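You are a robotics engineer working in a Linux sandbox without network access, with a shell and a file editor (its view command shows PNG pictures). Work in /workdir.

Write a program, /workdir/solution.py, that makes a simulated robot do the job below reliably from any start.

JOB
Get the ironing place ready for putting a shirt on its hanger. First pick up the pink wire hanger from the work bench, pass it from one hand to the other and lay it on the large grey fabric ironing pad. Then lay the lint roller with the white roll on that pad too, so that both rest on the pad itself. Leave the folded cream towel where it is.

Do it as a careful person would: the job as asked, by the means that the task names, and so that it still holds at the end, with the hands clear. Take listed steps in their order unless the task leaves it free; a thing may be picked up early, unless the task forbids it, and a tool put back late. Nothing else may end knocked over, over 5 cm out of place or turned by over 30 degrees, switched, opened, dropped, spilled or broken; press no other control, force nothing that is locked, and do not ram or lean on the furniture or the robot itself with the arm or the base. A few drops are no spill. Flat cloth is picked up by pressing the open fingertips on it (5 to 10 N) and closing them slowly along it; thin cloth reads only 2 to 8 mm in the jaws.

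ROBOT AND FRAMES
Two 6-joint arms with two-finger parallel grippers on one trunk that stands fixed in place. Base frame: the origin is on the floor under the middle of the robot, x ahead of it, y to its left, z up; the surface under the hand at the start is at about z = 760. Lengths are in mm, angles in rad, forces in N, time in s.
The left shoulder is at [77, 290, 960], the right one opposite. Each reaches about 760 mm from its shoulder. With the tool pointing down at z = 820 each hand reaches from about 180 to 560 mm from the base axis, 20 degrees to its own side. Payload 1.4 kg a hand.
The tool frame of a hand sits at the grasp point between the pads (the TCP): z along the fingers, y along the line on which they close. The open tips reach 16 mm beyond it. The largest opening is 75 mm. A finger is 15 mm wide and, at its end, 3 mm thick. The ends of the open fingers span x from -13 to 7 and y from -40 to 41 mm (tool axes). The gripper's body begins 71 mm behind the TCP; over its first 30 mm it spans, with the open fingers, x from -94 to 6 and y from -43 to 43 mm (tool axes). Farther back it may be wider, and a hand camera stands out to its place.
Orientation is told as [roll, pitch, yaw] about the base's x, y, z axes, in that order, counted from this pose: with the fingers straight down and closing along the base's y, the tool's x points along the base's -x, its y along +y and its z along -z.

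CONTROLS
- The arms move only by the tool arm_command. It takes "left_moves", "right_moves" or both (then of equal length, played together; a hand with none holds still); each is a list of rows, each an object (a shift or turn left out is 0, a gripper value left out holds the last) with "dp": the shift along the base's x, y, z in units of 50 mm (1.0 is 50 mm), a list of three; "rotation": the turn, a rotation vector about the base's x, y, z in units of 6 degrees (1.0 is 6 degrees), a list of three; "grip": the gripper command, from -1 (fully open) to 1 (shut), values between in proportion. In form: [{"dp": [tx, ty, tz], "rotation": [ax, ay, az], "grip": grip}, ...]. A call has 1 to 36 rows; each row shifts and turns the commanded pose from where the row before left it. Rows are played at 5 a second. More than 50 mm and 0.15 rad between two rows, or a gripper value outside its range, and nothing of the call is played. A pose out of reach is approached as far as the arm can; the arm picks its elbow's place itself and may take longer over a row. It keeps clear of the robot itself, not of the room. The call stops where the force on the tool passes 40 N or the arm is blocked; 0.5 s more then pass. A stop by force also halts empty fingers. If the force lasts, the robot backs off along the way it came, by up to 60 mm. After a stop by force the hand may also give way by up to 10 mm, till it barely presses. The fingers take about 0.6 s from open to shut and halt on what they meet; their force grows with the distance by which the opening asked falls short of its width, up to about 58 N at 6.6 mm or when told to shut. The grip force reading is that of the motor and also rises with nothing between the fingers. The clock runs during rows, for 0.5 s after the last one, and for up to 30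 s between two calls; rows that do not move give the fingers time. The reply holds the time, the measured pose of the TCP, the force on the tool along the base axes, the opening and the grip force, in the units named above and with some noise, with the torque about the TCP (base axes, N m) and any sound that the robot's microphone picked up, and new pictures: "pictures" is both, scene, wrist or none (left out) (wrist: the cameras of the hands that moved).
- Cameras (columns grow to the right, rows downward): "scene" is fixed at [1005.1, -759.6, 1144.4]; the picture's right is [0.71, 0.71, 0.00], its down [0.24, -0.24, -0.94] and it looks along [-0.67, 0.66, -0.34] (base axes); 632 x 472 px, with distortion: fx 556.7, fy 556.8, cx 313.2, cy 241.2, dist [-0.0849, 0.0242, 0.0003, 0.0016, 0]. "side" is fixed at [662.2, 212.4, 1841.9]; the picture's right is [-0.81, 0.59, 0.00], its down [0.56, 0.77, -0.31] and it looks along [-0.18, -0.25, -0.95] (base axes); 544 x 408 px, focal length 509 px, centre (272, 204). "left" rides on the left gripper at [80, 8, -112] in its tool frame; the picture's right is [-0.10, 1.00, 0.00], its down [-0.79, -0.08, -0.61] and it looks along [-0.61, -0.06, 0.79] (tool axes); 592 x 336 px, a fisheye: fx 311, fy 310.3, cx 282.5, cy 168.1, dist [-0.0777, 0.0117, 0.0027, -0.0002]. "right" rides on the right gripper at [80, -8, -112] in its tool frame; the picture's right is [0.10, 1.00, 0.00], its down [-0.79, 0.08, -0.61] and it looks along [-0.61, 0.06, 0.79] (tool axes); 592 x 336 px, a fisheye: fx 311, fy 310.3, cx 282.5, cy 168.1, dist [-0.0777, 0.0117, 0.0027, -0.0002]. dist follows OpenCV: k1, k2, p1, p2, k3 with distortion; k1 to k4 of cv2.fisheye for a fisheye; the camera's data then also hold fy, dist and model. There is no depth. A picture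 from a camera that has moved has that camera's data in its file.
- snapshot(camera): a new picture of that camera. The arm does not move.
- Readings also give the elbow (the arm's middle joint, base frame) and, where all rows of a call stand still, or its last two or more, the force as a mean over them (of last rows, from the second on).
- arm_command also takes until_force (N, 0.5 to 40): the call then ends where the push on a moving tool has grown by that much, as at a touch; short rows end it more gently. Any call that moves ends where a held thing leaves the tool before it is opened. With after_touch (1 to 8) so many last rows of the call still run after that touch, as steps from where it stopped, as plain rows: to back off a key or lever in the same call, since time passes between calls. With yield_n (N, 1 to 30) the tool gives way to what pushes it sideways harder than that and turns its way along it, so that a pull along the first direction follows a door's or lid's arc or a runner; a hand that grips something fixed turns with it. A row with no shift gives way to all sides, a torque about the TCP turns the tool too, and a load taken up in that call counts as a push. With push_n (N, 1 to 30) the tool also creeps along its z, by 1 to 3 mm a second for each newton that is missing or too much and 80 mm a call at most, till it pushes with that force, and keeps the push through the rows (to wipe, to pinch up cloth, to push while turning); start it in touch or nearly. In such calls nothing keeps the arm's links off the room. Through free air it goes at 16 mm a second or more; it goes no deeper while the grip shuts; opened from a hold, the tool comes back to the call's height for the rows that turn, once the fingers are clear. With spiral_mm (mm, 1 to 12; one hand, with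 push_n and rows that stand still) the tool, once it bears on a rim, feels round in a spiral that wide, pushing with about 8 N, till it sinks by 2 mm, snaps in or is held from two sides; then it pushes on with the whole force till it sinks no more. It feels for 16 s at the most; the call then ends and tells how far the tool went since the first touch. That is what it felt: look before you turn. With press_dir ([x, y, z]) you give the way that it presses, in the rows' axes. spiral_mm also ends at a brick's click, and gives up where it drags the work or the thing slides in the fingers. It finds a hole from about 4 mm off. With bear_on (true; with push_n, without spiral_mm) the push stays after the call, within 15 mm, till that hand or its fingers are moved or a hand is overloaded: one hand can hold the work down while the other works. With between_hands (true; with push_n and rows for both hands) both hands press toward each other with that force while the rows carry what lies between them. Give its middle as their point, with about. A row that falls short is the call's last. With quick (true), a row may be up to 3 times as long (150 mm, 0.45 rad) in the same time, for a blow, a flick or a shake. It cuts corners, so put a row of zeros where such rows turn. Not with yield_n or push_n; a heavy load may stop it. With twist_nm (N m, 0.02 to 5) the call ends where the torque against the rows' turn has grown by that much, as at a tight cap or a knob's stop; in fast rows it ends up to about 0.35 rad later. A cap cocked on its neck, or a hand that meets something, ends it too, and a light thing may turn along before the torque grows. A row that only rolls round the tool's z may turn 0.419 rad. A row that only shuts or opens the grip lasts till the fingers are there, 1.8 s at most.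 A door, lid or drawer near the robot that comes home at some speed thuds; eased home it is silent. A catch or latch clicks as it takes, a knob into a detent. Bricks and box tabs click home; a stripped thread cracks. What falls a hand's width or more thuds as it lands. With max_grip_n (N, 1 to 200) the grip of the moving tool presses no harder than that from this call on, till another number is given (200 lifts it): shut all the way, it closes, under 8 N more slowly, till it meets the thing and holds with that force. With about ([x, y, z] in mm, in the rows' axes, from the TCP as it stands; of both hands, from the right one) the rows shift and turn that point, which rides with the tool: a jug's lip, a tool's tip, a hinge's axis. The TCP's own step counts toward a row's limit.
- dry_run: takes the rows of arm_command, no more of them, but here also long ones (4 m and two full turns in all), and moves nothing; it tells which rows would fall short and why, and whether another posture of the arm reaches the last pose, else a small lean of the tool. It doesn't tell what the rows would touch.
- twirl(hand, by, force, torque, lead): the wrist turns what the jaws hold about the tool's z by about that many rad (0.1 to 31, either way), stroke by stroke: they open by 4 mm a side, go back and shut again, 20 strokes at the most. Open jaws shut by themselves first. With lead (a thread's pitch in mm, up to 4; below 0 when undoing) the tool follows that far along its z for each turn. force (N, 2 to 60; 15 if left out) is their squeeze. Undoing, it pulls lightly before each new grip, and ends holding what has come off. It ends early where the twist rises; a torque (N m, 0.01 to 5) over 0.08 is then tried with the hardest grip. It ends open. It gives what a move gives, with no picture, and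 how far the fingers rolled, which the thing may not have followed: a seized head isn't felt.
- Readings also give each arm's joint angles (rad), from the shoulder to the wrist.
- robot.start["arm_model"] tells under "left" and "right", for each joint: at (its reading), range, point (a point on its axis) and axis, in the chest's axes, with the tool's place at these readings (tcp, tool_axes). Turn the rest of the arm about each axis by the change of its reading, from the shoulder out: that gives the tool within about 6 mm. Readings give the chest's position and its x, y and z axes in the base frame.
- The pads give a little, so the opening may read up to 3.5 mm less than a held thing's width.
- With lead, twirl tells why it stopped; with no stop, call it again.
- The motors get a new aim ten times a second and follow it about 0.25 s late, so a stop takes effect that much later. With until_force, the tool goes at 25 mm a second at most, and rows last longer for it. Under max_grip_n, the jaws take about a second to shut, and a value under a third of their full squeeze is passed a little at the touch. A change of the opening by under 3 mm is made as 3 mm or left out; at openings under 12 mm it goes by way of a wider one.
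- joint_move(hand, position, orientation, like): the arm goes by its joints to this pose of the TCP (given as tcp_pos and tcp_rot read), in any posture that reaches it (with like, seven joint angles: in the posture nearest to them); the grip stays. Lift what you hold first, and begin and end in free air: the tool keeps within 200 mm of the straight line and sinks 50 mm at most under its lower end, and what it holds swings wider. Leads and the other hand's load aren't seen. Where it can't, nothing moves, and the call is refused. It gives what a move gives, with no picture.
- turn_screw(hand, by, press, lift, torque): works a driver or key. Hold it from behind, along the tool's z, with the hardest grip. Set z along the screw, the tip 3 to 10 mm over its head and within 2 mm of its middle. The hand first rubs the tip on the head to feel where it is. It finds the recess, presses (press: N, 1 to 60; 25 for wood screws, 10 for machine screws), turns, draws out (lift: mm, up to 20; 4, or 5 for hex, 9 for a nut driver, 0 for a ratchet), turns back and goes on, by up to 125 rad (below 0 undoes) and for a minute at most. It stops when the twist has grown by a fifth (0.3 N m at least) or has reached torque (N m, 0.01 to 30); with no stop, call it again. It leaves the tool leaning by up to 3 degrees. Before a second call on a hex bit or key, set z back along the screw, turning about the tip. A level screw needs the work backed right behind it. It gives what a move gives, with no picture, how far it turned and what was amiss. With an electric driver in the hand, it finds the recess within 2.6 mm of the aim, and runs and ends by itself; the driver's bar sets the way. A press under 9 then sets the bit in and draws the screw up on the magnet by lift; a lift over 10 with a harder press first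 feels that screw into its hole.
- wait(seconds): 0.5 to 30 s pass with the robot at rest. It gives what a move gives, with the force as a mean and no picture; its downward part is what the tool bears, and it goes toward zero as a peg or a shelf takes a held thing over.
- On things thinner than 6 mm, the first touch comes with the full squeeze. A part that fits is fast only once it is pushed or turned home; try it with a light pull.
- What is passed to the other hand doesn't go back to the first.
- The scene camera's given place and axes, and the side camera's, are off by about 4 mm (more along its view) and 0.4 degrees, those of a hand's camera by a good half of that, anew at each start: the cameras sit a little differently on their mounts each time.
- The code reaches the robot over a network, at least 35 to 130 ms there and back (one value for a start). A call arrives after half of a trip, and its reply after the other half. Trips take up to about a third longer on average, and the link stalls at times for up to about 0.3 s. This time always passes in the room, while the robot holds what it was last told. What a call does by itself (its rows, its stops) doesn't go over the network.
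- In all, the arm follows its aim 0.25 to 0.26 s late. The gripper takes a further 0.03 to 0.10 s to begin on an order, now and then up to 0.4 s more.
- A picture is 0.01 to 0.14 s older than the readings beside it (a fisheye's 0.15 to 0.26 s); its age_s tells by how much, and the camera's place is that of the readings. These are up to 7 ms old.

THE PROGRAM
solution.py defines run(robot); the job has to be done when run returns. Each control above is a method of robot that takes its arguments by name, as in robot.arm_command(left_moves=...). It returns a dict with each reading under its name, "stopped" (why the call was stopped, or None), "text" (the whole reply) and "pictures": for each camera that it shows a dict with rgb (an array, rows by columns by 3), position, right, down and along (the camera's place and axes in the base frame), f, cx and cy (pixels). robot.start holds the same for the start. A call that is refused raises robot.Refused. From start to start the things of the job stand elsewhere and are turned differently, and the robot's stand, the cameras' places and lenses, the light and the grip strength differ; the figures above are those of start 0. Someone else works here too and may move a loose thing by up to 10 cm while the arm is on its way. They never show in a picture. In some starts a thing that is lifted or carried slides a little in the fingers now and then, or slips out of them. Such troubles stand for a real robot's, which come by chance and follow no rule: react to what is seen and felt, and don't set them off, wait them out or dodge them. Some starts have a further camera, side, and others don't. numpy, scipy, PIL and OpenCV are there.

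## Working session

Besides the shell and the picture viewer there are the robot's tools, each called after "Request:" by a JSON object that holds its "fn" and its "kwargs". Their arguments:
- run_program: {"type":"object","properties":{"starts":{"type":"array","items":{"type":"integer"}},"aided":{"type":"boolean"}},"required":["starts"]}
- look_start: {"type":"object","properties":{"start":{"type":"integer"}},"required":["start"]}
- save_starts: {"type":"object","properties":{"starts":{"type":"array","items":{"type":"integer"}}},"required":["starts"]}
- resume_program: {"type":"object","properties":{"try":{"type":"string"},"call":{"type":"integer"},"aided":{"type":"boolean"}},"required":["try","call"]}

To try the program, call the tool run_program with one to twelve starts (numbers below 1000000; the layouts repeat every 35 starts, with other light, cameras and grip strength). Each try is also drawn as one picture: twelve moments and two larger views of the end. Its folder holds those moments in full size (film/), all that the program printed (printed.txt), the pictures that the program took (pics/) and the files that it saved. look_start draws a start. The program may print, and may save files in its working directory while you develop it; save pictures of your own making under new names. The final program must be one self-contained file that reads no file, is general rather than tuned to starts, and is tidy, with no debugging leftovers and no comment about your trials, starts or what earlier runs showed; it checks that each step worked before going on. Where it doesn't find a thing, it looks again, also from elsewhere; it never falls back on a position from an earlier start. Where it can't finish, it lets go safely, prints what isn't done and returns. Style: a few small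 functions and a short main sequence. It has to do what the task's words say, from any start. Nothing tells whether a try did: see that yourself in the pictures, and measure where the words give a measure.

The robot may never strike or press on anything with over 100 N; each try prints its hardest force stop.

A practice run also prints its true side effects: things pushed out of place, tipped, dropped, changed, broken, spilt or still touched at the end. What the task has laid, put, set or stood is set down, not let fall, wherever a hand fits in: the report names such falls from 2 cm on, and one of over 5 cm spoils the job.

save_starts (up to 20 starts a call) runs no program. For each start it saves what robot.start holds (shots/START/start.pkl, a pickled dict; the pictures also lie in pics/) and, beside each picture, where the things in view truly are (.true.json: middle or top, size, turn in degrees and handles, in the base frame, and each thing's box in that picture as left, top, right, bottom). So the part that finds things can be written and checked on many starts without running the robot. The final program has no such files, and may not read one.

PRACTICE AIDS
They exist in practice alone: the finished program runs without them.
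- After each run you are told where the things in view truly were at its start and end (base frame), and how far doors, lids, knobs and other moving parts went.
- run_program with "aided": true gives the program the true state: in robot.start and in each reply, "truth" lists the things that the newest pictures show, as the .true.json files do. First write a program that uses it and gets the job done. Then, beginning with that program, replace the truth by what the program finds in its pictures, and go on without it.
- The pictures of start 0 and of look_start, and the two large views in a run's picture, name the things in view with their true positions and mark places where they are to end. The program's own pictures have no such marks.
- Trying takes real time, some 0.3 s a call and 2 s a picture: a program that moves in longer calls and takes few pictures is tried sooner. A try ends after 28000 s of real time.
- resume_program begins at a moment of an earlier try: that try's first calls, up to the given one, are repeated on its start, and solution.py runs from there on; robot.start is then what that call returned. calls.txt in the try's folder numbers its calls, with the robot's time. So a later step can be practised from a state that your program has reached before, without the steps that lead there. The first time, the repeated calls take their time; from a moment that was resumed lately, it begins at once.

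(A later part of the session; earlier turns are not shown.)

```bash
cd /workdir; cat > mont.py <<'E'
import cv2,sys,numpy as np
def mont(files,cols,out,scale=1.0,size=None):
    ims=[cv2.imread(f) if isinstance(f,str) else f for f in files]
    if size is None:
        h=max(i.shape[0] for i in ims); w=max(i.shape[1] for i in ims)
    else: w,h=size
    rows=(len(ims)+cols-1)//cols
    M=np.zeros((rows*h,cols*w,3),np.uint8)
    for k,i in enumerate(ims):
        if size is not None: i=cv2.resize(i,size,interpolation=cv2.INTER_AREA)
        M[k//cols*h:k//cols*h+i.shape[0],k%cols*w:k%cols*w+i.shape[1]]=i
    if scale!=1: M=cv2.resize(M,None,fx=scale,fy=scale,interpolation=cv2.INTER_AREA if scale<1 else cv2.INTER_CUBIC)
    cv2.imwrite(out,M)
if __name__=='__main__':
    mont(sys.argv[4:],int(sys.argv[2]),sys.argv[1],float(sys.argv[3]))
E
mkdir -p v
python3 mont.py v/scene_a.png 4 0.75 $(for i in 0 1 2 3 4 5 6 7 8 9 10 11; do echo shots/$i/pics/000_scene.png; done)
python3 mont.py v/side_a.png 4 0.8 $(for i in 0 1 2 3 4 5 6 7 8 9 10 11; do echo shots/$i/pics/000_side.png; done)
python3 -c "
import pickle
for i in range(35):
    s=pickle.load(open(f'shots/{i}/start.pkl','rb'))
    print(i,{c:(p['rgb'].shape[:2],p['f'],p.get('model')) for c,p in s['pictures'].items()}, s['chest position'])
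"
```

```text
0 {'scene': ((472, 632), 556.7, 'radial'), 'right': ((336, 592), 311.0, 'fisheye'), 'left': ((336, 592), 311.0, 'fisheye'), 'side': ((408, 544), 508.7, None)} [0.1, -0.0, 960.1]
1 {'scene': ((472, 632), 509.9, 'radial'), 'right': ((336, 592), 311.0, 'fisheye'), 'left': ((336, 592), 311.0, 'fisheye'), 'side': ((408, 544), 497.2, None)} [-0.1, 0.1, 959.9]
2 {'scene': ((472, 632), 537.0, 'radial'), 'right': ((336, 592), 311.0, 'fisheye'), 'left': ((336, 592), 311.0, 'fisheye'), 'side': ((408, 544), 504.0, None)} [0.0, 0.0, 960.0]
3 {'scene': ((472, 632), 554.4, 'radial'), 'right': ((336, 592), 311.0, 'fisheye'), 'left': ((336, 592), 311.0, 'fisheye'), 'side': ((408, 544), 320.6, None)} [-0.3, 0.1, 960.1]
4 {'scene': ((472, 632), 576.3, 'radial'), 'right': ((336, 592), 311.0, 'fisheye'), 'left': ((336, 592), 311.0, 'fisheye'), 'side': ((408, 544), 559.7, None)} [0.1, 0.1, 960.0]
5 {'scene': ((472, 632), 529.6, 'radial'), 'right': ((336, 592), 311.0, 'fisheye'), 'left': ((336, 592), 311.0, 'fisheye'), 'side': ((408, 544), 512.2, None)} [0.1, 0.1, 960.1]
6 {'scene': ((472, 632), 541.9, 'radial'), 'right': ((336, 592), 311.0, 'fisheye'), 'left': ((336, 592), 311.0, 'fisheye'), 'side': ((408, 544), 560.5, None)} [-0.1, 0.0, 960.0]
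7 {'scene': ((472, 632), 506.5, 'radial'), 'right': ((336, 592), 311.0, 'fisheye'), 'left': ((336, 592), 311.0, 'fisheye'), 'side': ((408, 544), 436.8, None)} [0.1, -0.0, 960.0]
8 {'scene': ((472, 632), 549.2, 'radial'), 'right': ((336, 592), 311.0, 'fisheye'), 'left': ((336, 592), 311.0, 'fisheye'), 'side': ((408, 544), 375.5, None)} [0.1, 0.0, 960.0]
9 {'scene': ((472, 632), 563.8, 'radial'), 'right': ((336, 592), 311.0, 'fisheye'), 'left': ((336, 592), 311.0, 'fisheye'), 'side': ((408, 544), 317.6, None)} [-0.1, 0.1, 959.8]
10 {'scene': ((472, 632), 577.0, 'radial'), 'right': ((336, 592), 311.0, 'fisheye'), 'left': ((336, 592), 311.0, 'fisheye'), 'side': ((408, 544), 479.6, None)} [-0.1, 0.1, 960.0]
11 {'scene': ((472, 632), 494.1, 'radial'), 'right': ((336, 592), 311.0, 'fisheye'), 'left': ((336, 592), 311.0, 'fisheye'), 'side': ((408, 544), 560.5, None)} [-0.0, -0.0, 959.8]
12 {'scene': ((472, 632), 541.6, 'radial'), 'right': ((336, 592), 311.0, 'fisheye'), 'left': ((336, 592), 311.0, 'fisheye'), 'side': ((408, 544), 419.5, None)} [-0.0, 0.0, 960.0]
13 {'scene': ((472, 632), 555.2, 'radial'), 'right': ((336, 592), 311.0, 'fisheye'), 'left': ((336, 592), 311.0, 'fisheye'), 'side': ((408, 544), 430.9, None)} [0.1, -0.1, 960.2]
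14 {'scene': ((472, 632), 584.7, 'radial'), 'right': ((336, 592), 311.0, 'fisheye'), 'left': ((336, 592), 311.0, 'fisheye'), 'side': ((408, 544), 511.6, None)} [-0.2, -0.2, 959.9]
15 {'scene': ((472, 632), 485.9, 'radial'), 'right': ((336, 592), 311.0, 'fisheye'), 'left': ((336, 592), 311.0, 'fisheye'), 'side': ((408, 544), 369.7, None)} [-0.0, -0.2, 959.8]
16 {'scene': ((472, 632), 542.8, 'radial'), 'right': ((336, 592), 311.0, 'fisheye'), 'left': ((336, 592), 311.0, 'fisheye'), 'side': ((408, 544), 456.5, None)} [-0.1, 0.0, 960.1]
17 {'scene': ((472, 632), 518.3, 'radial'), 'right': ((336, 592), 311.0, 'fisheye'), 'left': ((336, 592), 311.0, 'fisheye'), 'side': ((408, 544), 530.6, None)} [0.0, -0.2, 959.9]
18 {'scene': ((472, 632), 584.7, 'radial'), 'right': ((336, 592), 311.0, 'fisheye'), 'left': ((336, 592), 311.0, 'fisheye'), 'side': ((408, 544), 560.5, None)} [0.1, -0.1, 959.8]
19 {'scene': ((472, 632), 531.9, 'radial'), 'right': ((336, 592), 311.0, 'fisheye'), 'left': ((336, 592), 311.0, 'fisheye'), 'side': ((408, 544), 379.7, None)} [-0.0, -0.0, 960.0]
20 {'scene': ((472, 632), 516.3, 'radial'), 'right': ((336, 592), 311.0, 'fisheye'), 'left': ((336, 592), 311.0, 'fisheye'), 'side': ((408, 544), 560.5, None)} [-0.1, 0.1, 960.0]
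21 {'scene': ((472, 632), 507.2, 'radial'), 'right': ((336, 592), 311.0, 'fisheye'), 'left': ((336, 592), 311.0, 'fisheye'), 'side': ((408, 544), 532.7, None)} [-0.1, 0.0, 959.8]
22 {'scene': ((472, 632), 534.8, 'radial'), 'right': ((336, 592), 311.0, 'fisheye'), 'left': ((336, 592), 311.0, 'fisheye'), 'side': ((408, 544), 419.6, None)} [-0.1, -0.1, 959.7]
23 {'scene': ((472, 632), 515.2, 'radial'), 'right': ((336, 592), 311.0, 'fisheye'), 'left': ((336, 592), 311.0, 'fisheye'), 'side': ((408, 544), 395.7, None)} [0.0, 0.1, 960.0]
24 {'scene': ((472, 632), 569.0, 'radial'), 'right': ((336, 592), 311.0, 'fisheye'), 'left': ((336, 592), 311.0, 'fisheye'), 'side': ((408, 544), 436.1, None)} [0.0, 0.1, 959.9]
25 {'scene': ((472, 632), 547.3, 'radial'), 'right': ((336, 592), 311.0, 'fisheye'), 'left': ((336, 592), 311.0, 'fisheye'), 'side': ((408, 544), 560.5, None)} [-0.1, 0.0, 960.0]
26 {'scene': ((472, 632), 551.5, 'radial'), 'right': ((336, 592), 311.0, 'fisheye'), 'left': ((336, 592), 311.0, 'fisheye'), 'side': ((408, 544), 394.6, None)} [0.1, -0.1, 960.0]
27 {'scene': ((472, 632), 536.4, 'radial'), 'right': ((336, 592), 311.0, 'fisheye'), 'left': ((336, 592), 311.0, 'fisheye'), 'side': ((408, 544), 359.8, None)} [0.0, -0.2, 960.1]
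28 {'scene': ((472, 632), 489.2, 'radial'), 'right': ((336, 592), 311.0, 'fisheye'), 'left': ((336, 592), 311.0, 'fisheye'), 'side': ((408, 544), 368.9, None)} [-0.1, 0.1, 959.9]
29 {'scene': ((472, 632), 542.1, 'radial'), 'right': ((336, 592), 311.0, 'fisheye'), 'left': ((336, 592), 311.0, 'fisheye'), 'side': ((408, 544), 438.0, None)} [0.1, 0.2, 960.0]
30 {'scene': ((472, 632), 521.9, 'radial'), 'right': ((336, 592), 311.0, 'fisheye'), 'left': ((336, 592), 311.0, 'fisheye'), 'side': ((408, 544), 515.3, None)} [0.1, -0.1, 959.8]
31 {'scene': ((472, 632), 494.9, 'radial'), 'right': ((336, 592), 311.0, 'fisheye'), 'left': ((336, 592), 311.0, 'fisheye'), 'side': ((408, 544), 517.1, None)} [-0.1, -0.1, 960.2]
32 {'scene': ((472, 632), 536.7, 'radial'), 'right': ((336, 592), 311.0, 'fisheye'), 'left': ((336, 592), 311.0, 'fisheye'), 'side': ((408, 544), 507.0, None)} [-0.0, 0.1, 960.2]
33 {'scene': ((472, 632), 583.7, 'radial'), 'right': ((336, 592), 311.0, 'fisheye'), 'left': ((336, 592), 311.0, 'fisheye'), 'side': ((408, 544), 549.7, None)} [0.2, -0.2, 960.0]
34 {'scene': ((472, 632), 584.7, 'radial'), 'right': ((336, 592), 311.0, 'fisheye'), 'left': ((336, 592), 311.0, 'fisheye'), 'side': ((408, 544), 356.5, None)} [0.2, -0.0, 960.1]
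```

View /workdir/v/scene_a.png

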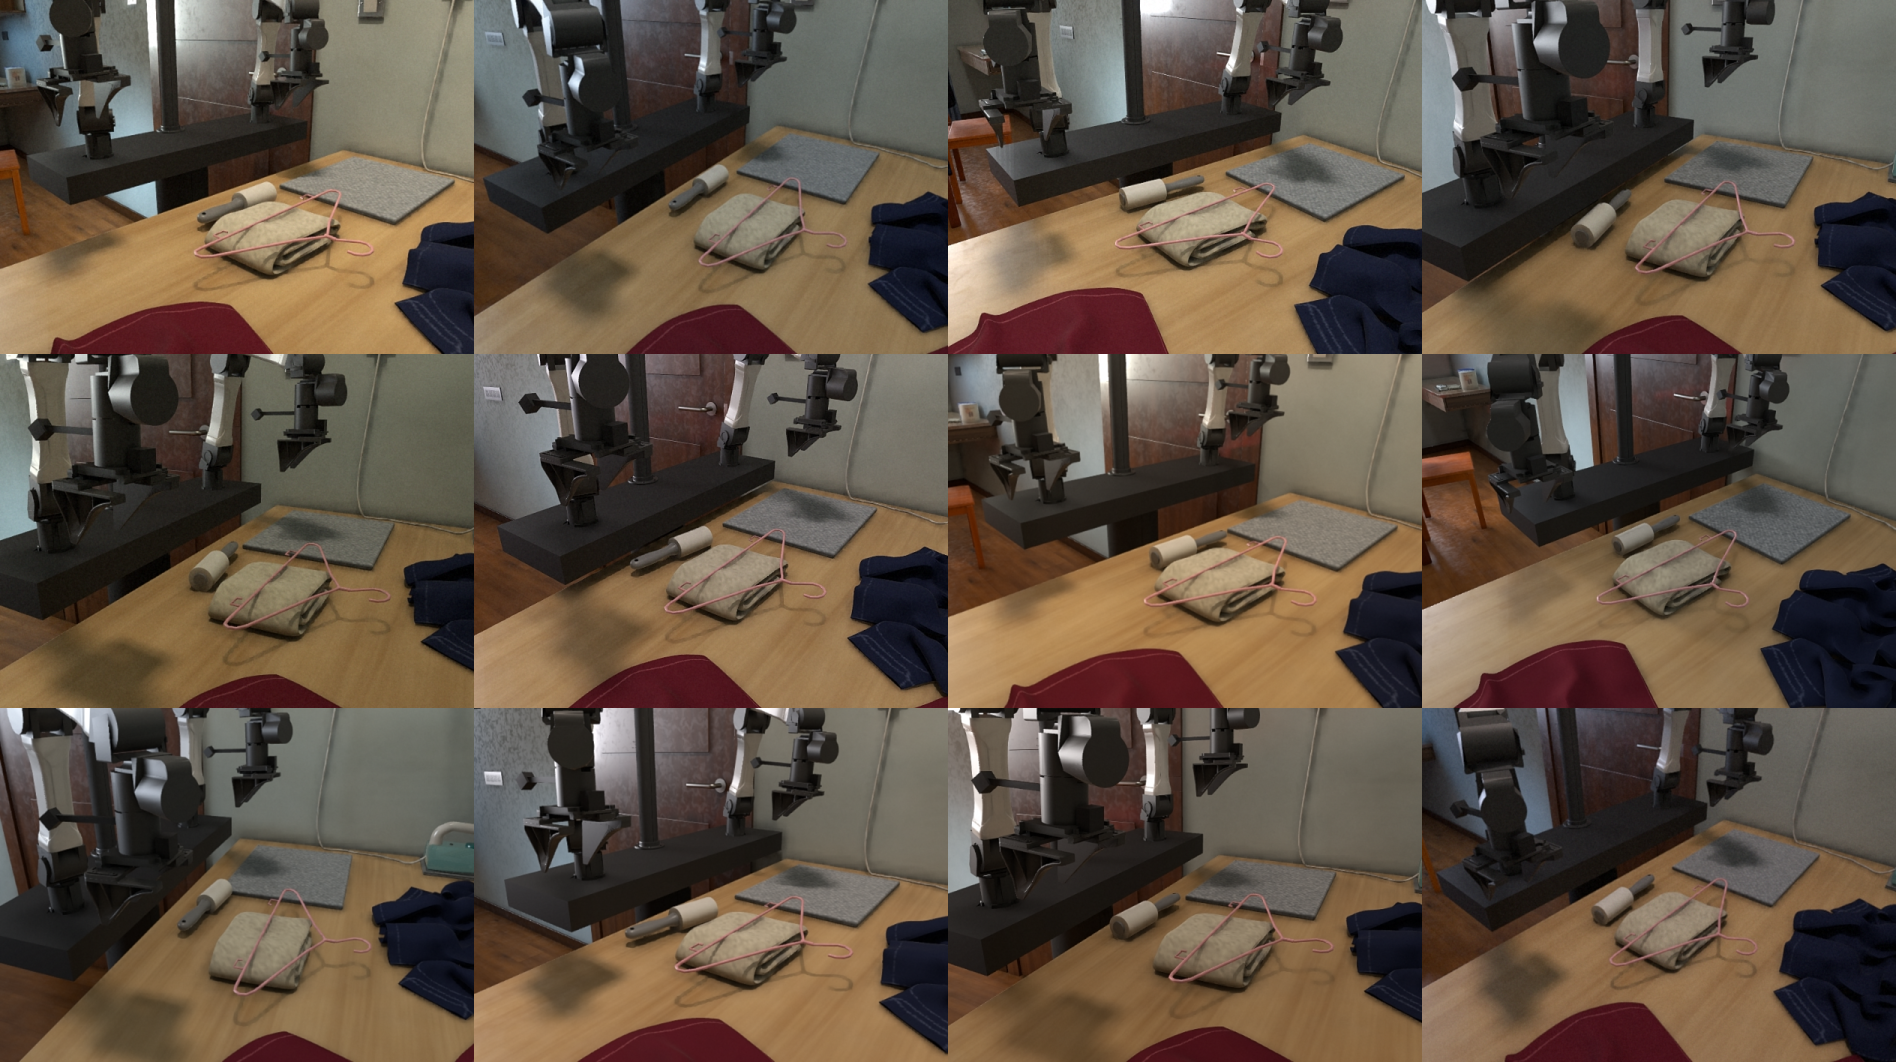

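View /workdir/v/side_a.png

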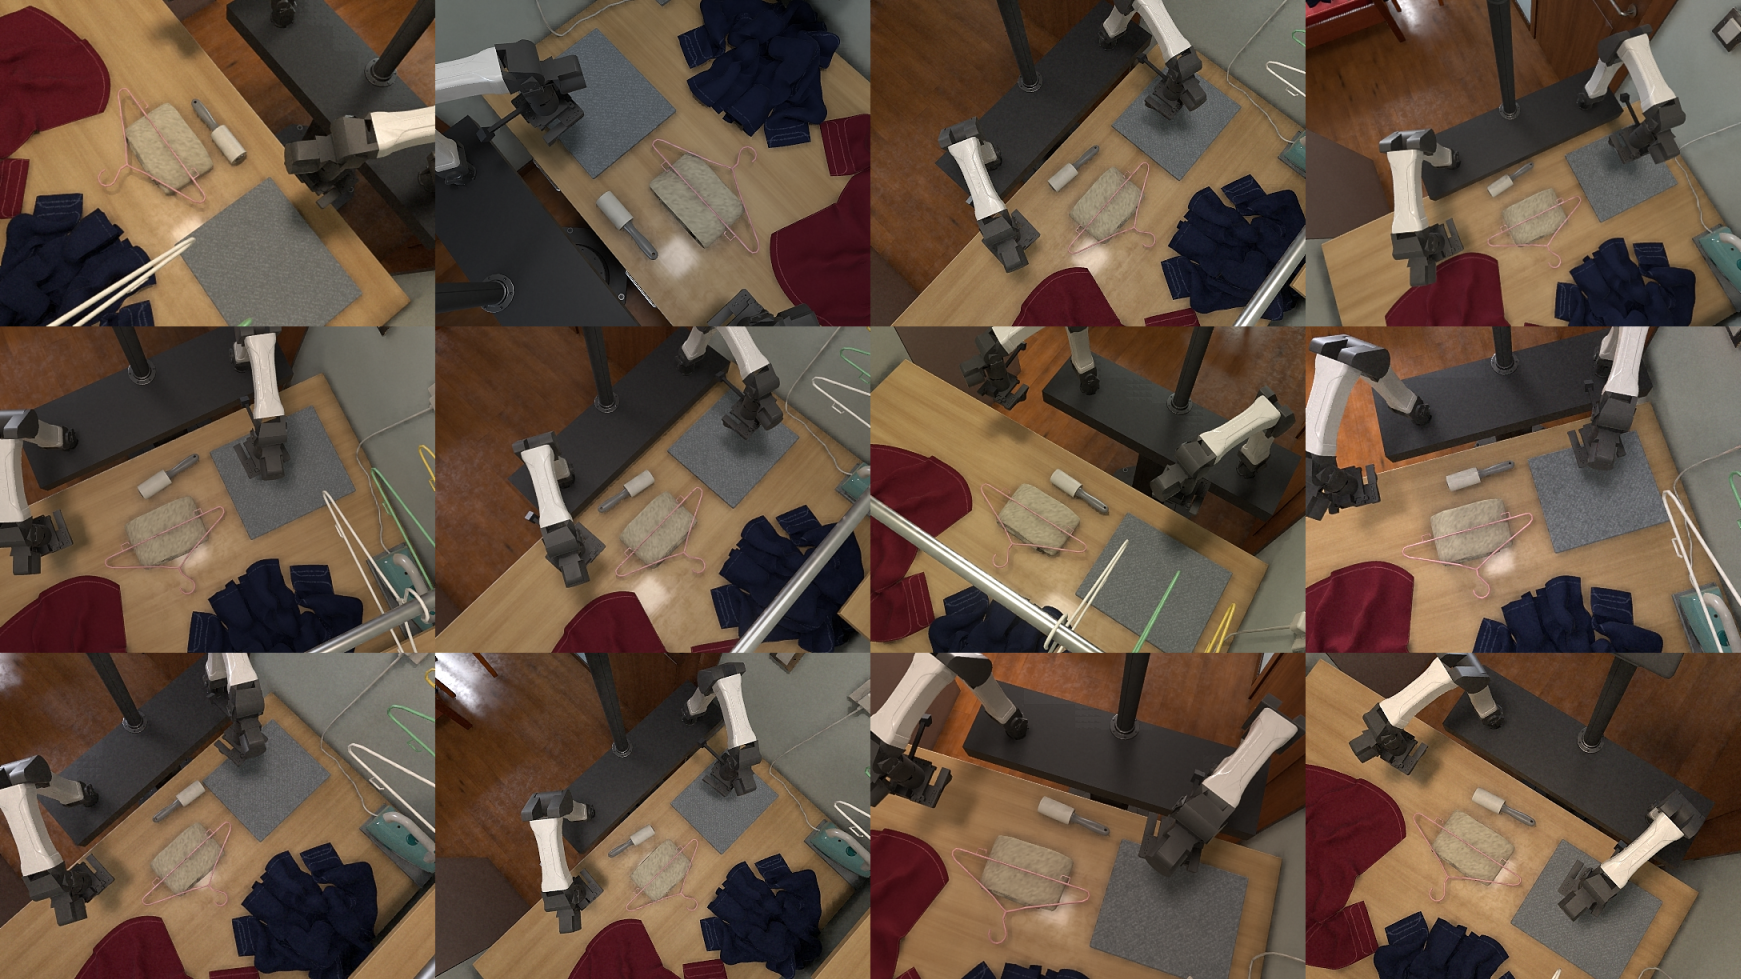

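```bash
cd /workdir; cat > cam.py <<'E'
import numpy as np, cv2, pickle, json, glob
def load(i): return pickle.load(open(f'shots/{i}/start.pkl','rb'))
def truth(i):
    T={}
    for f in glob.glob(f'shots/{i}/pics/*.true.json'):
        for t in json.load(open(f))['things']: T[t['name']]=t
    return T
def loadpic(path):
    p=json.load(open(path.replace('.png','.json')))
    for k in ('position','right','down','along','dist'):
        if k in p: p[k]=np.array(p[k],float)
    p['rgb']=cv2.imread(path)[:,:,::-1].copy()
    return p
def project(p,P):
    P=np.asarray(P,float)
    q=(P-p['position'])@np.array([p['right'],p['down'],p['along']]).T
    x,y,z=q[...,0],q[...,1],q[...,2]
    if p.get('model')=='fisheye':
        r=np.hypot(x,y)+1e-9; t=np.arctan2(r,z); k=p['dist']
        td=t*(1+k[0]*t**2+k[1]*t**4+k[2]*t**6+k[3]*t**8)
        a,b=x/r*td,y/r*td
    else:
        z=np.maximum(z,1e-3)
        a,b=x/z,y/z
        if p.get('dist') is not None:
            k1,k2,p1,p2,k3=p['dist']; r2=a*a+b*b; g=1+k1*r2+k2*r2**2+k3*r2**3
            a,b=a*g+2*p1*a*b+p2*(r2+2*a*a),b*g+p1*(r2+2*b*b)+2*p2*a*b
    return np.stack([p['f']*a+p['cx'],p.get('fy',p['f'])*b+p['cy']],-1)
def ortho(p,z,x0,x1,y0,y1,res=1.0):
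    xs=np.arange(x1,x0,-res); ys=np.arange(y1,y0,-res)
    X,Y=np.meshgrid(xs,ys,indexing='ij')
    uv=project(p,np.stack([X,Y,np.full_like(X,z)],-1)).astype(np.float32)
    return cv2.remap(p['rgb'],uv[...,0],uv[...,1],cv2.INTER_CUBIC)
E
python3 -c "
from cam import *
from mont import mont
ims=[]
for i,c in [(1,'side'),(10,'side'),(0,'side'),(8,'scene'),(3,'scene'),(4,'scene')]:
    s=load(i);h=truth(i)['wire hanger']['centre']
    ims.append(ortho(s['pictures'][c],818,h[0]-150,h[0]+150,h[1]-230,h[1]+230,0.5)[:,:,::-1])
mont(ims,2,'v/a.png')
"
python3 mont.py v/b.png 2 1.5 shots/3/pics/000_scene.png shots/4/pics/000_scene.png shots/2/pics/000_scene.png shots/28/pics/000_scene.png
```

```text
(no output)
```

View /workdir/v/a.png

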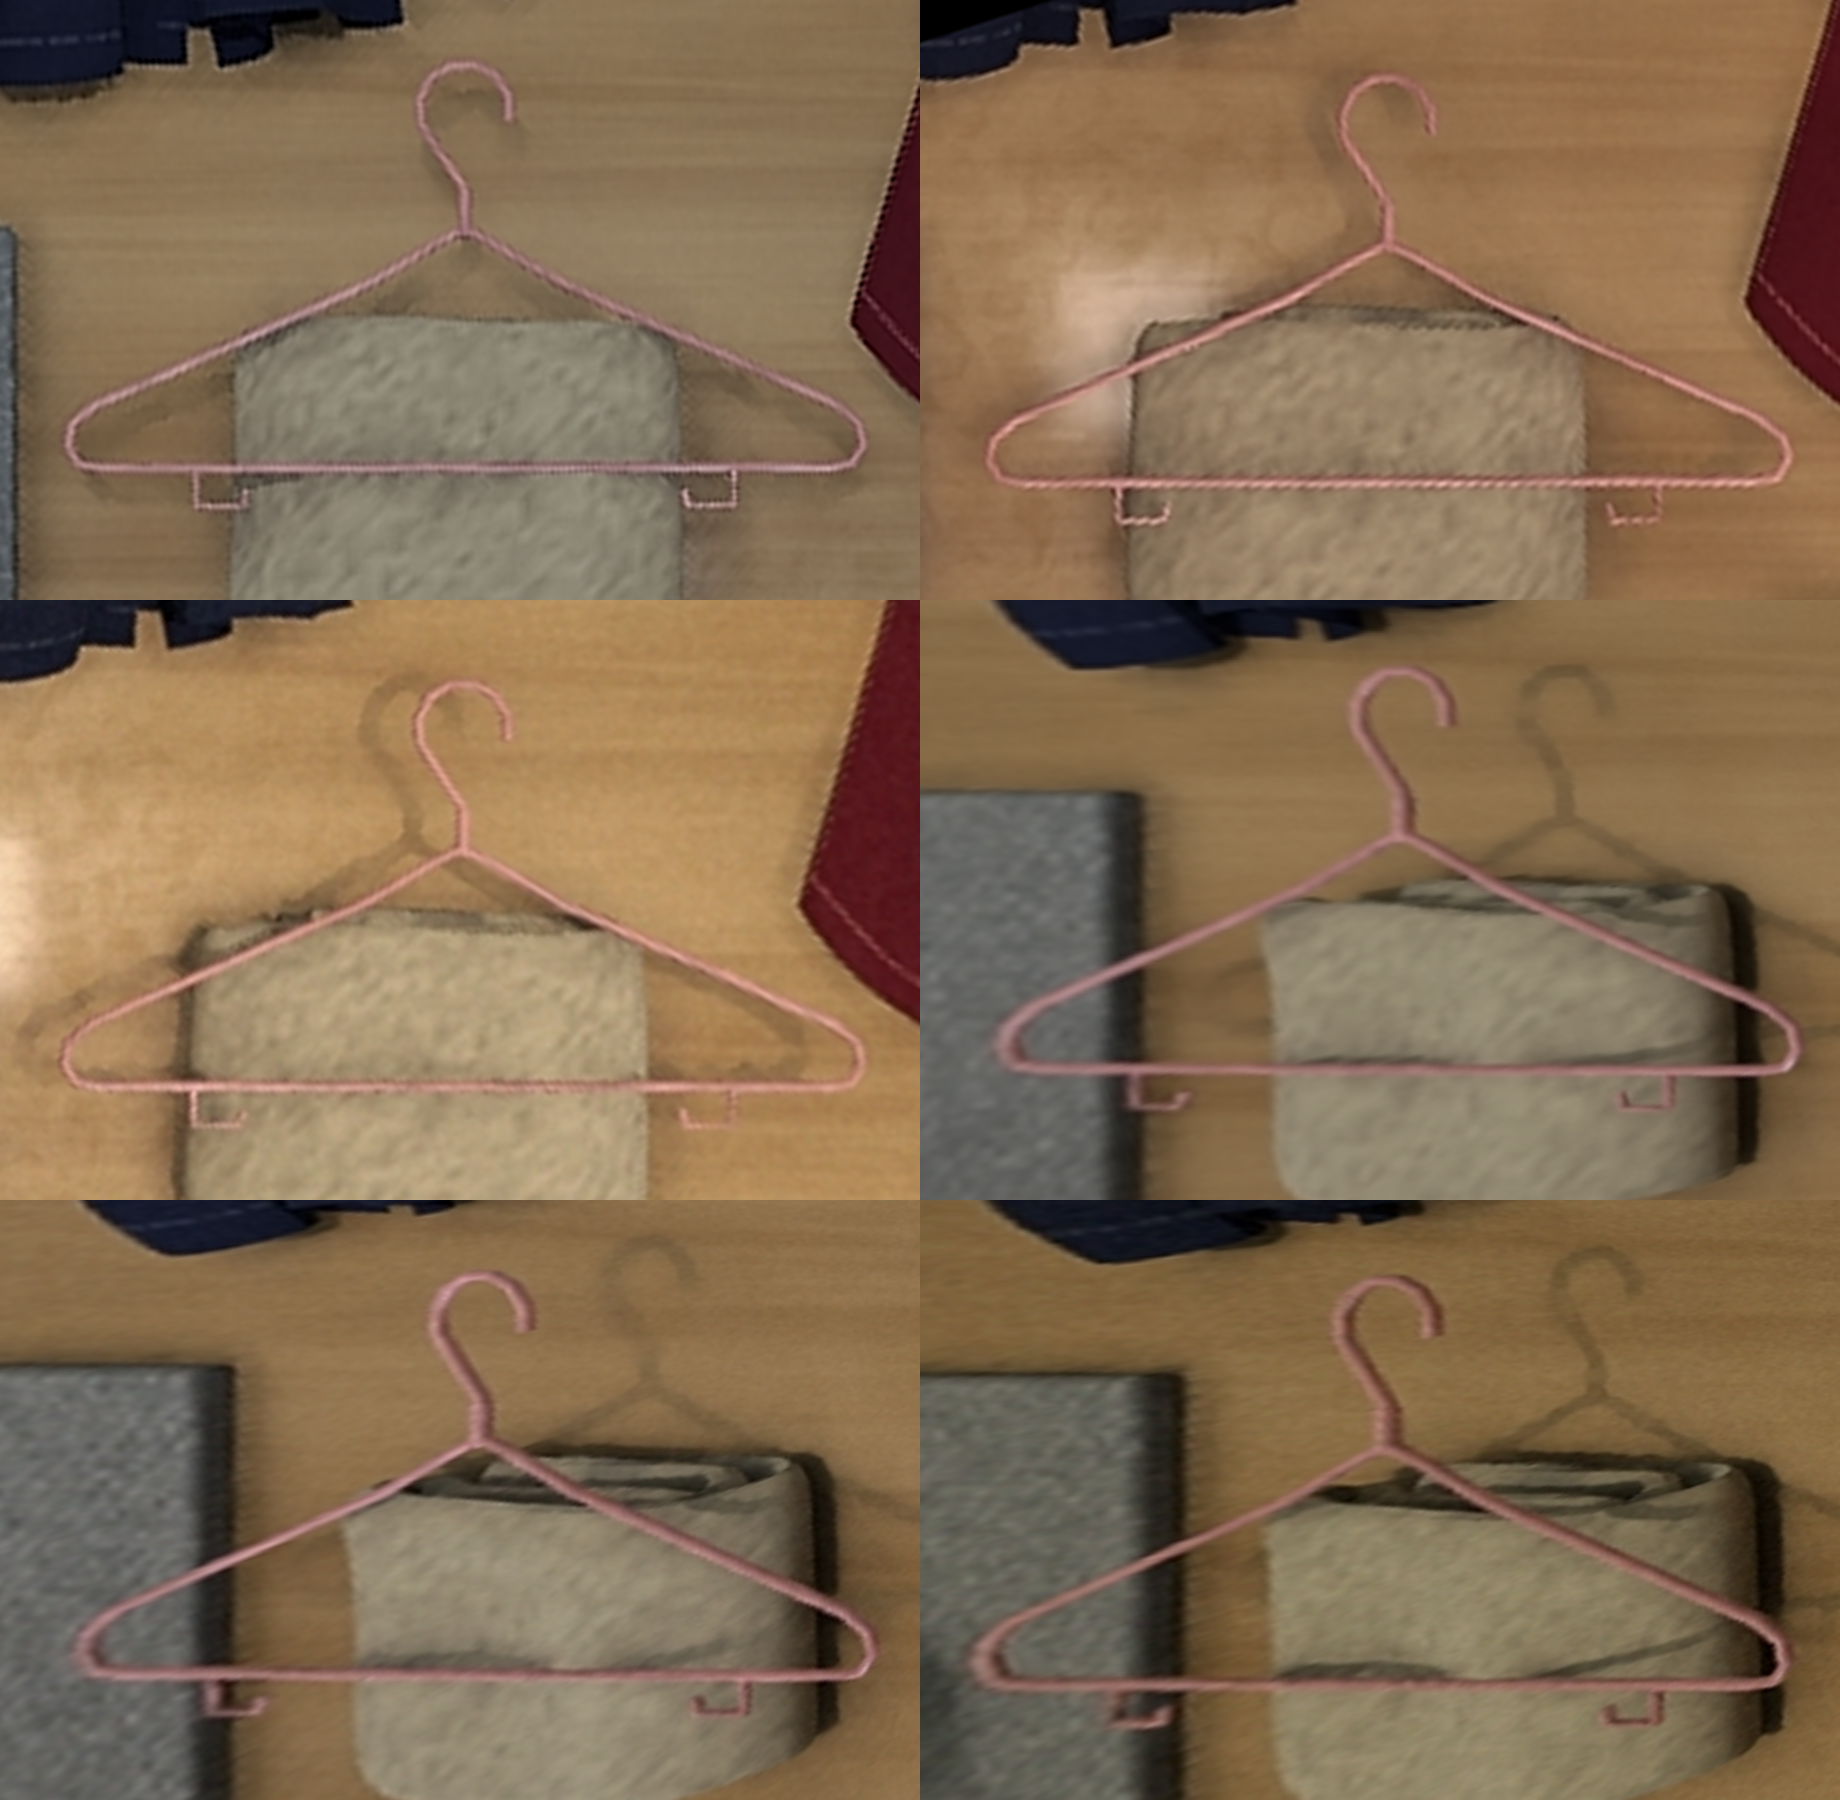

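View /workdir/v/b.png

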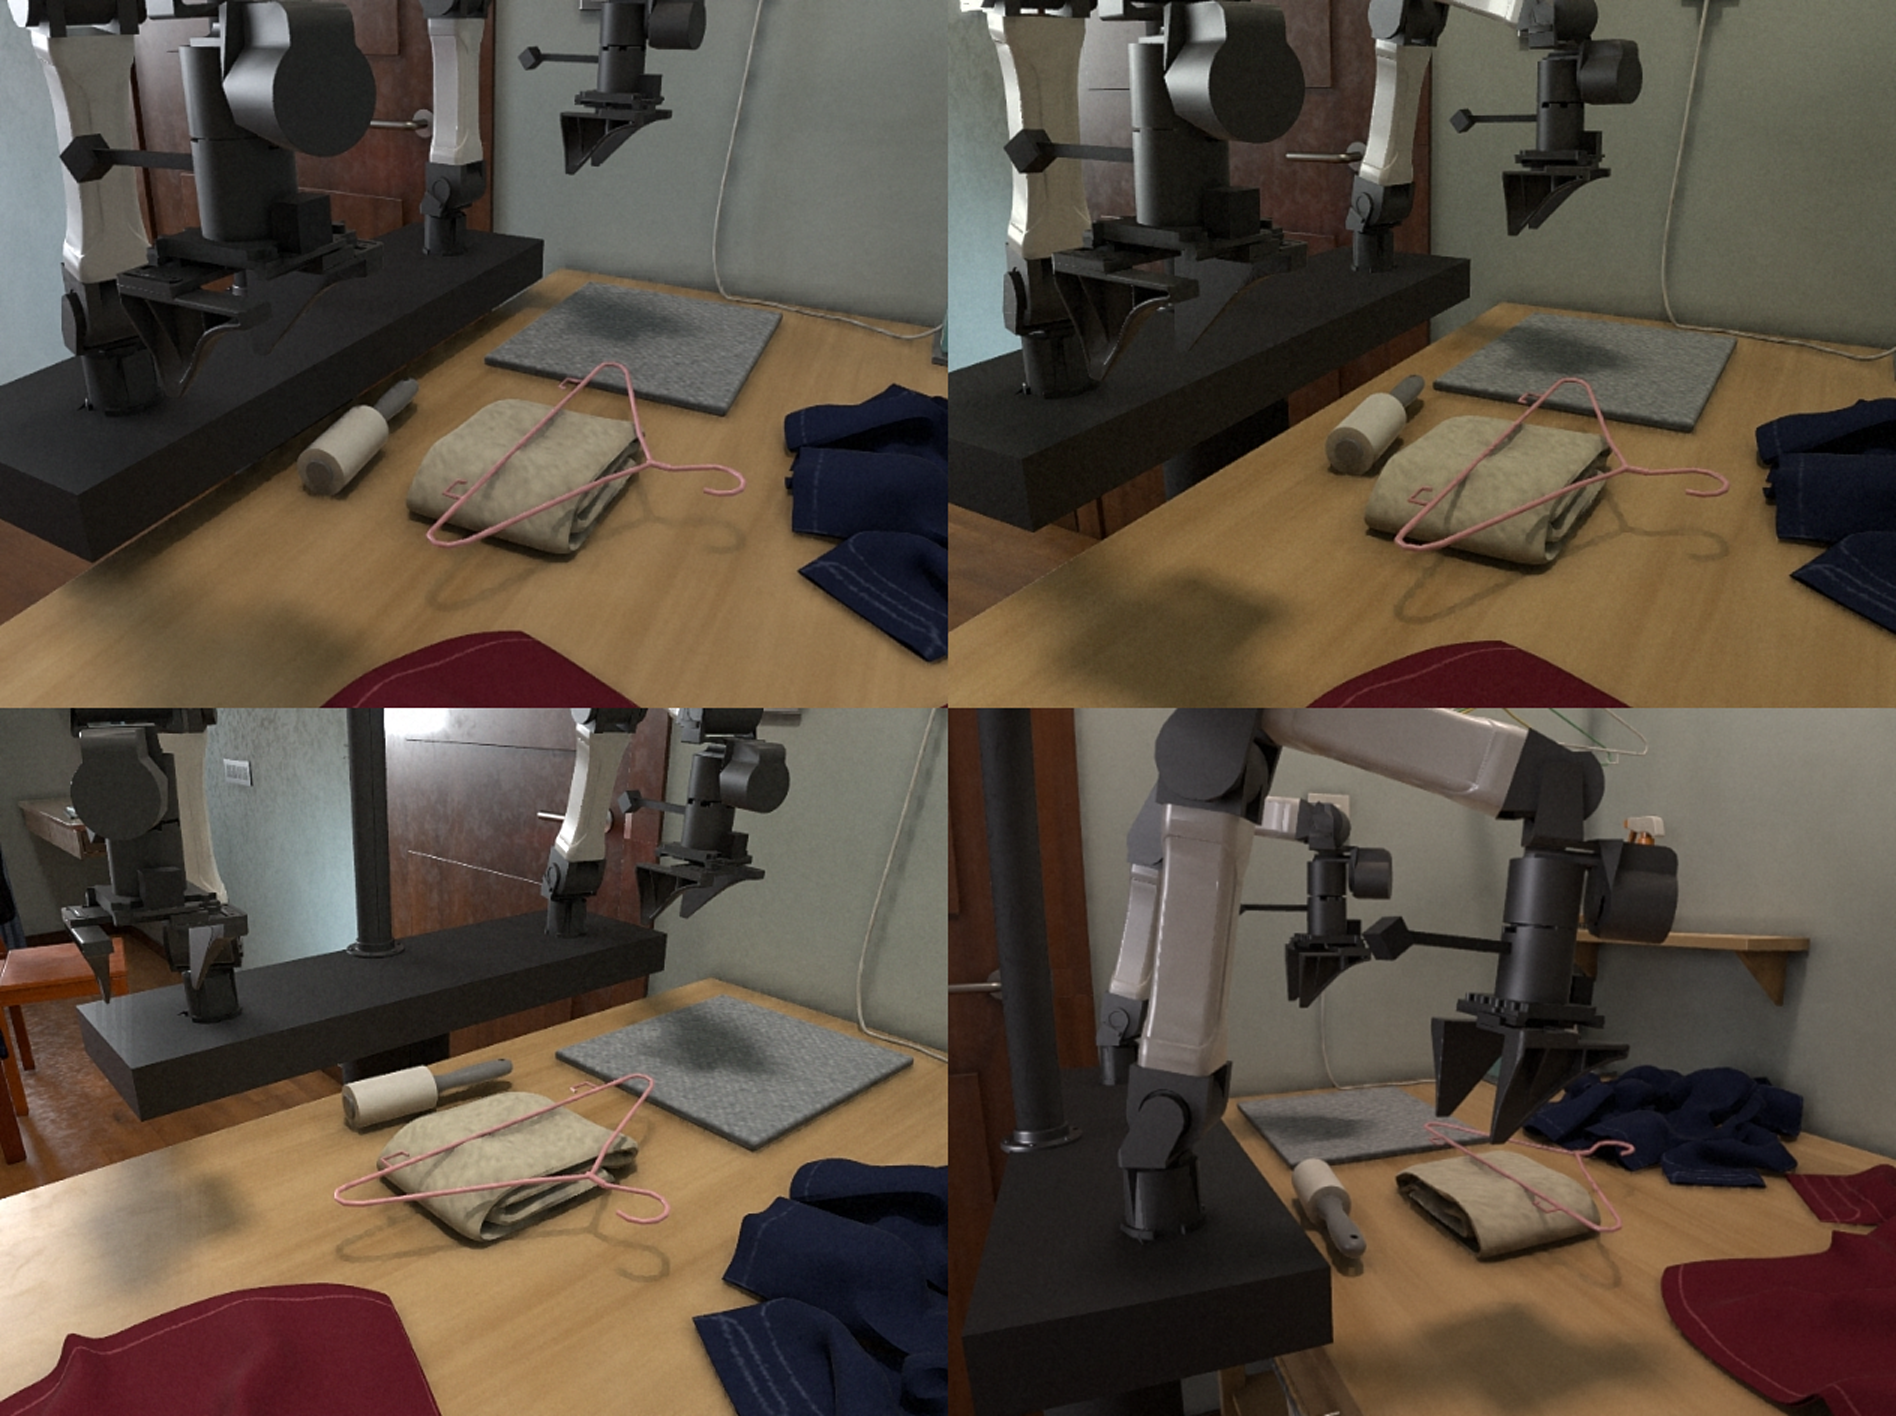

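```bash
cd /workdir; cat > kin.py <<'E'
import numpy as np
from scipy.spatial.transform import Rotation as Ro
from scipy.optimize import least_squares
DOWN=np.diag([-1.,1,-1])
class Arm:
    def __init__(s,start,side):
        m=start['arm_model'][side]; s.idx=[0,1,3,4,5,6]
        s.at=np.array(m['at'])[s.idx]; s.rng=np.array(m['range'])[s.idx]
        s.pt=np.array(m['point'])[s.idx]+np.array(start['chest position']); s.ax=np.array(m['axis'])[s.idx]
        s.ax/=np.linalg.norm(s.ax,axis=1)[:,None]
        s.tcp=np.array(m['tcp'])+np.array(start['chest position']); s.R=np.array(m['tool_axes']).T
    def fk(s,q):
        R=np.eye(3); t=np.zeros(3); pts=[];axs=[]
        for i in range(6):
            pts.append(R@s.pt[i]+t); axs.append(R@s.ax[i])
            Ri=Ro.from_rotvec(s.ax[i]*(q[i]-s.at[i])).as_matrix()
            t=t+R@(s.pt[i]-Ri@s.pt[i]); R=R@Ri
        return R@s.tcp+t,R@s.R,np.array(pts),np.array(axs)
    def ik(s,p,R,q=None):
        q=s.at.copy() if q is None else q.copy()
        for it in range(60):
            P,Q,pts,axs=s.fk(q)
            e=np.r_[p-P,200*Ro.from_matrix(R@Q.T).as_rotvec()]
            if np.abs(e).max()<0.1: break
            J=np.r_[np.cross(axs,P-pts).T,200*axs.T]
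            dq=np.linalg.solve(J.T@J+100*np.eye(6),J.T@e)
            dq*=min(1,0.4/np.abs(dq).max())
            q=np.clip(q+dq,s.rng[:,0],s.rng[:,1])
        return q,np.linalg.norm(e)
E
python3 -c "
from kin import *
from cam import *
s=load(0)
a=Arm(s,'right')
np.set_printoptions(precision=2,suppress=True)
for z in (790,820,900,1000):
  for tilt in (0,10,20,30,40):
    R=Ro.from_euler('y',-tilt,degrees=True).as_matrix()@DOWN
    ok=[r for r in range(80,760,10) if a.ik(np.array([60+r,-300,z]),R)[1]<1]
    print(z,tilt,ok[0],ok[-1],a.ik(np.array([60+ok[0],-300,z]),R)[0],a.ik(np.array([60+ok[-1]-20,-300,z]),R)[0])
from mont import mont
ims=[]
for i in range(6):
    s=load(i);T=truth(i)
    for c in ('left','right'):
        p=s['pictures'][c]; im=p['rgb'][:,:,::-1].copy()
        x,y,_=T['ironing pad']['centre']
        C=np.array([[x-160,y-190,774],[x+160,y-190,774],[x+160,y+190,774],[x-160,y+190,774],[x-160,y-190,774]])
        for k in range(4):
            for u in project(p,np.linspace(C[k],C[k+1],30)): cv2.circle(im,tuple(np.round(u).astype(int).tolist()),1,(0,255,0),-1)
        r=T['lint roller']; d=np.array([np.cos(np.radians(r['yaw'])),np.sin(np.radians(r['yaw'])),0])
        for u in project(p,np.array(r['centre'])+np.linspace(-108,108,20)[:,None]*d): cv2.circle(im,tuple(np.round(u).astype(int).tolist()),1,(0,0,255),-1)
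        ims.append(im)
mont(ims,3,'v/a.png')
"

```

```text
790 0 80 480 [ 0.   -0.26  2.89  0.51  1.57  0.  ] [0.   1.11 0.89 1.14 1.57 0.  ]
790 10 80 530 [ 0.   -0.57  3.01  0.53  1.57  0.  ] [0.   1.15 0.79 1.03 1.57 0.  ]
790 20 110 570 [-0.   -0.66  3.05  0.41  1.57 -0.  ] [0.   1.14 0.83 0.82 1.57 0.  ]
790 30 170 610 [ 0.   -0.42  3.03  0.01  1.57  0.  ] [0.   1.14 0.86 0.61 1.57 0.  ]
790 40 220 650 [ 0.   -0.19  3.03 -0.4   1.57  0.  ] [0.   1.18 0.87 0.4  1.57 0.  ]
820 0 80 480 [ 0.   -0.41  2.82  0.73  1.57  0.  ] [0.   1.08 0.83 1.23 1.57 0.  ]
820 10 80 520 [-0.   -0.71  2.91  0.76  1.57 -0.  ] [0.   1.06 0.85 1.06 1.57 0.  ]
820 20 80 560 [-0.   -1.07  2.98  0.88  1.57 -0.  ] [0.   1.05 0.89 0.86 1.57 0.  ]
820 30 80 610 [-0.   -1.51  3.02  1.1   1.57 -0.  ] [0.   1.11 0.8  0.7  1.57 0.  ]
820 40 190 650 [ 0.   -0.67  3.04  0.07  1.57  0.  ] [0.   1.14 0.82 0.48 1.57 0.  ]
900 0 80 450 [ 0.   -0.58  2.55  1.17  1.57  0.  ] [0.   0.87 0.9  1.37 1.57 0.  ]
900 10 80 500 [-0.   -0.81  2.61  1.16  1.57 -0.  ] [0.   0.92 0.79 1.25 1.57 0.  ]
900 20 80 540 [-0.   -1.05  2.66  1.17  1.57 -0.  ] [0.   0.9  0.84 1.05 1.57 0.  ]
900 30 80 590 [-0.   -1.3   2.71  1.21  1.57 -0.  ] [0.   0.96 0.78 0.88 1.57 0.  ]
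900 40 90 630 [-0.01 -1.51  2.75  1.2   1.56 -0.01] [0.   0.96 0.84 0.64 1.57 0.  ]
1000 0 90 350 [ 0.   -0.53  2.13  1.54  1.57  0.  ] [0.   0.41 1.25 1.48 1.57 0.  ]
1000 10 80 430 [ 0.   -0.73  2.19  1.51  1.57  0.  ] [0.   0.59 0.95 1.42 1.57 0.  ]
1000 20 80 490 [-0.   -0.89  2.23  1.45  1.57 -0.  ] [0.   0.7  0.8  1.3  1.57 0.  ]
1000 30 80 540 [-0.   -1.06  2.28  1.4   1.57 -0.  ] [0.   0.73 0.78 1.1  1.57 0.  ]
1000 40 80 590 [-0.02 -1.24  2.33  1.36  1.56 -0.02] [0.   0.78 0.78 0.89 1.57 0.  ]
```

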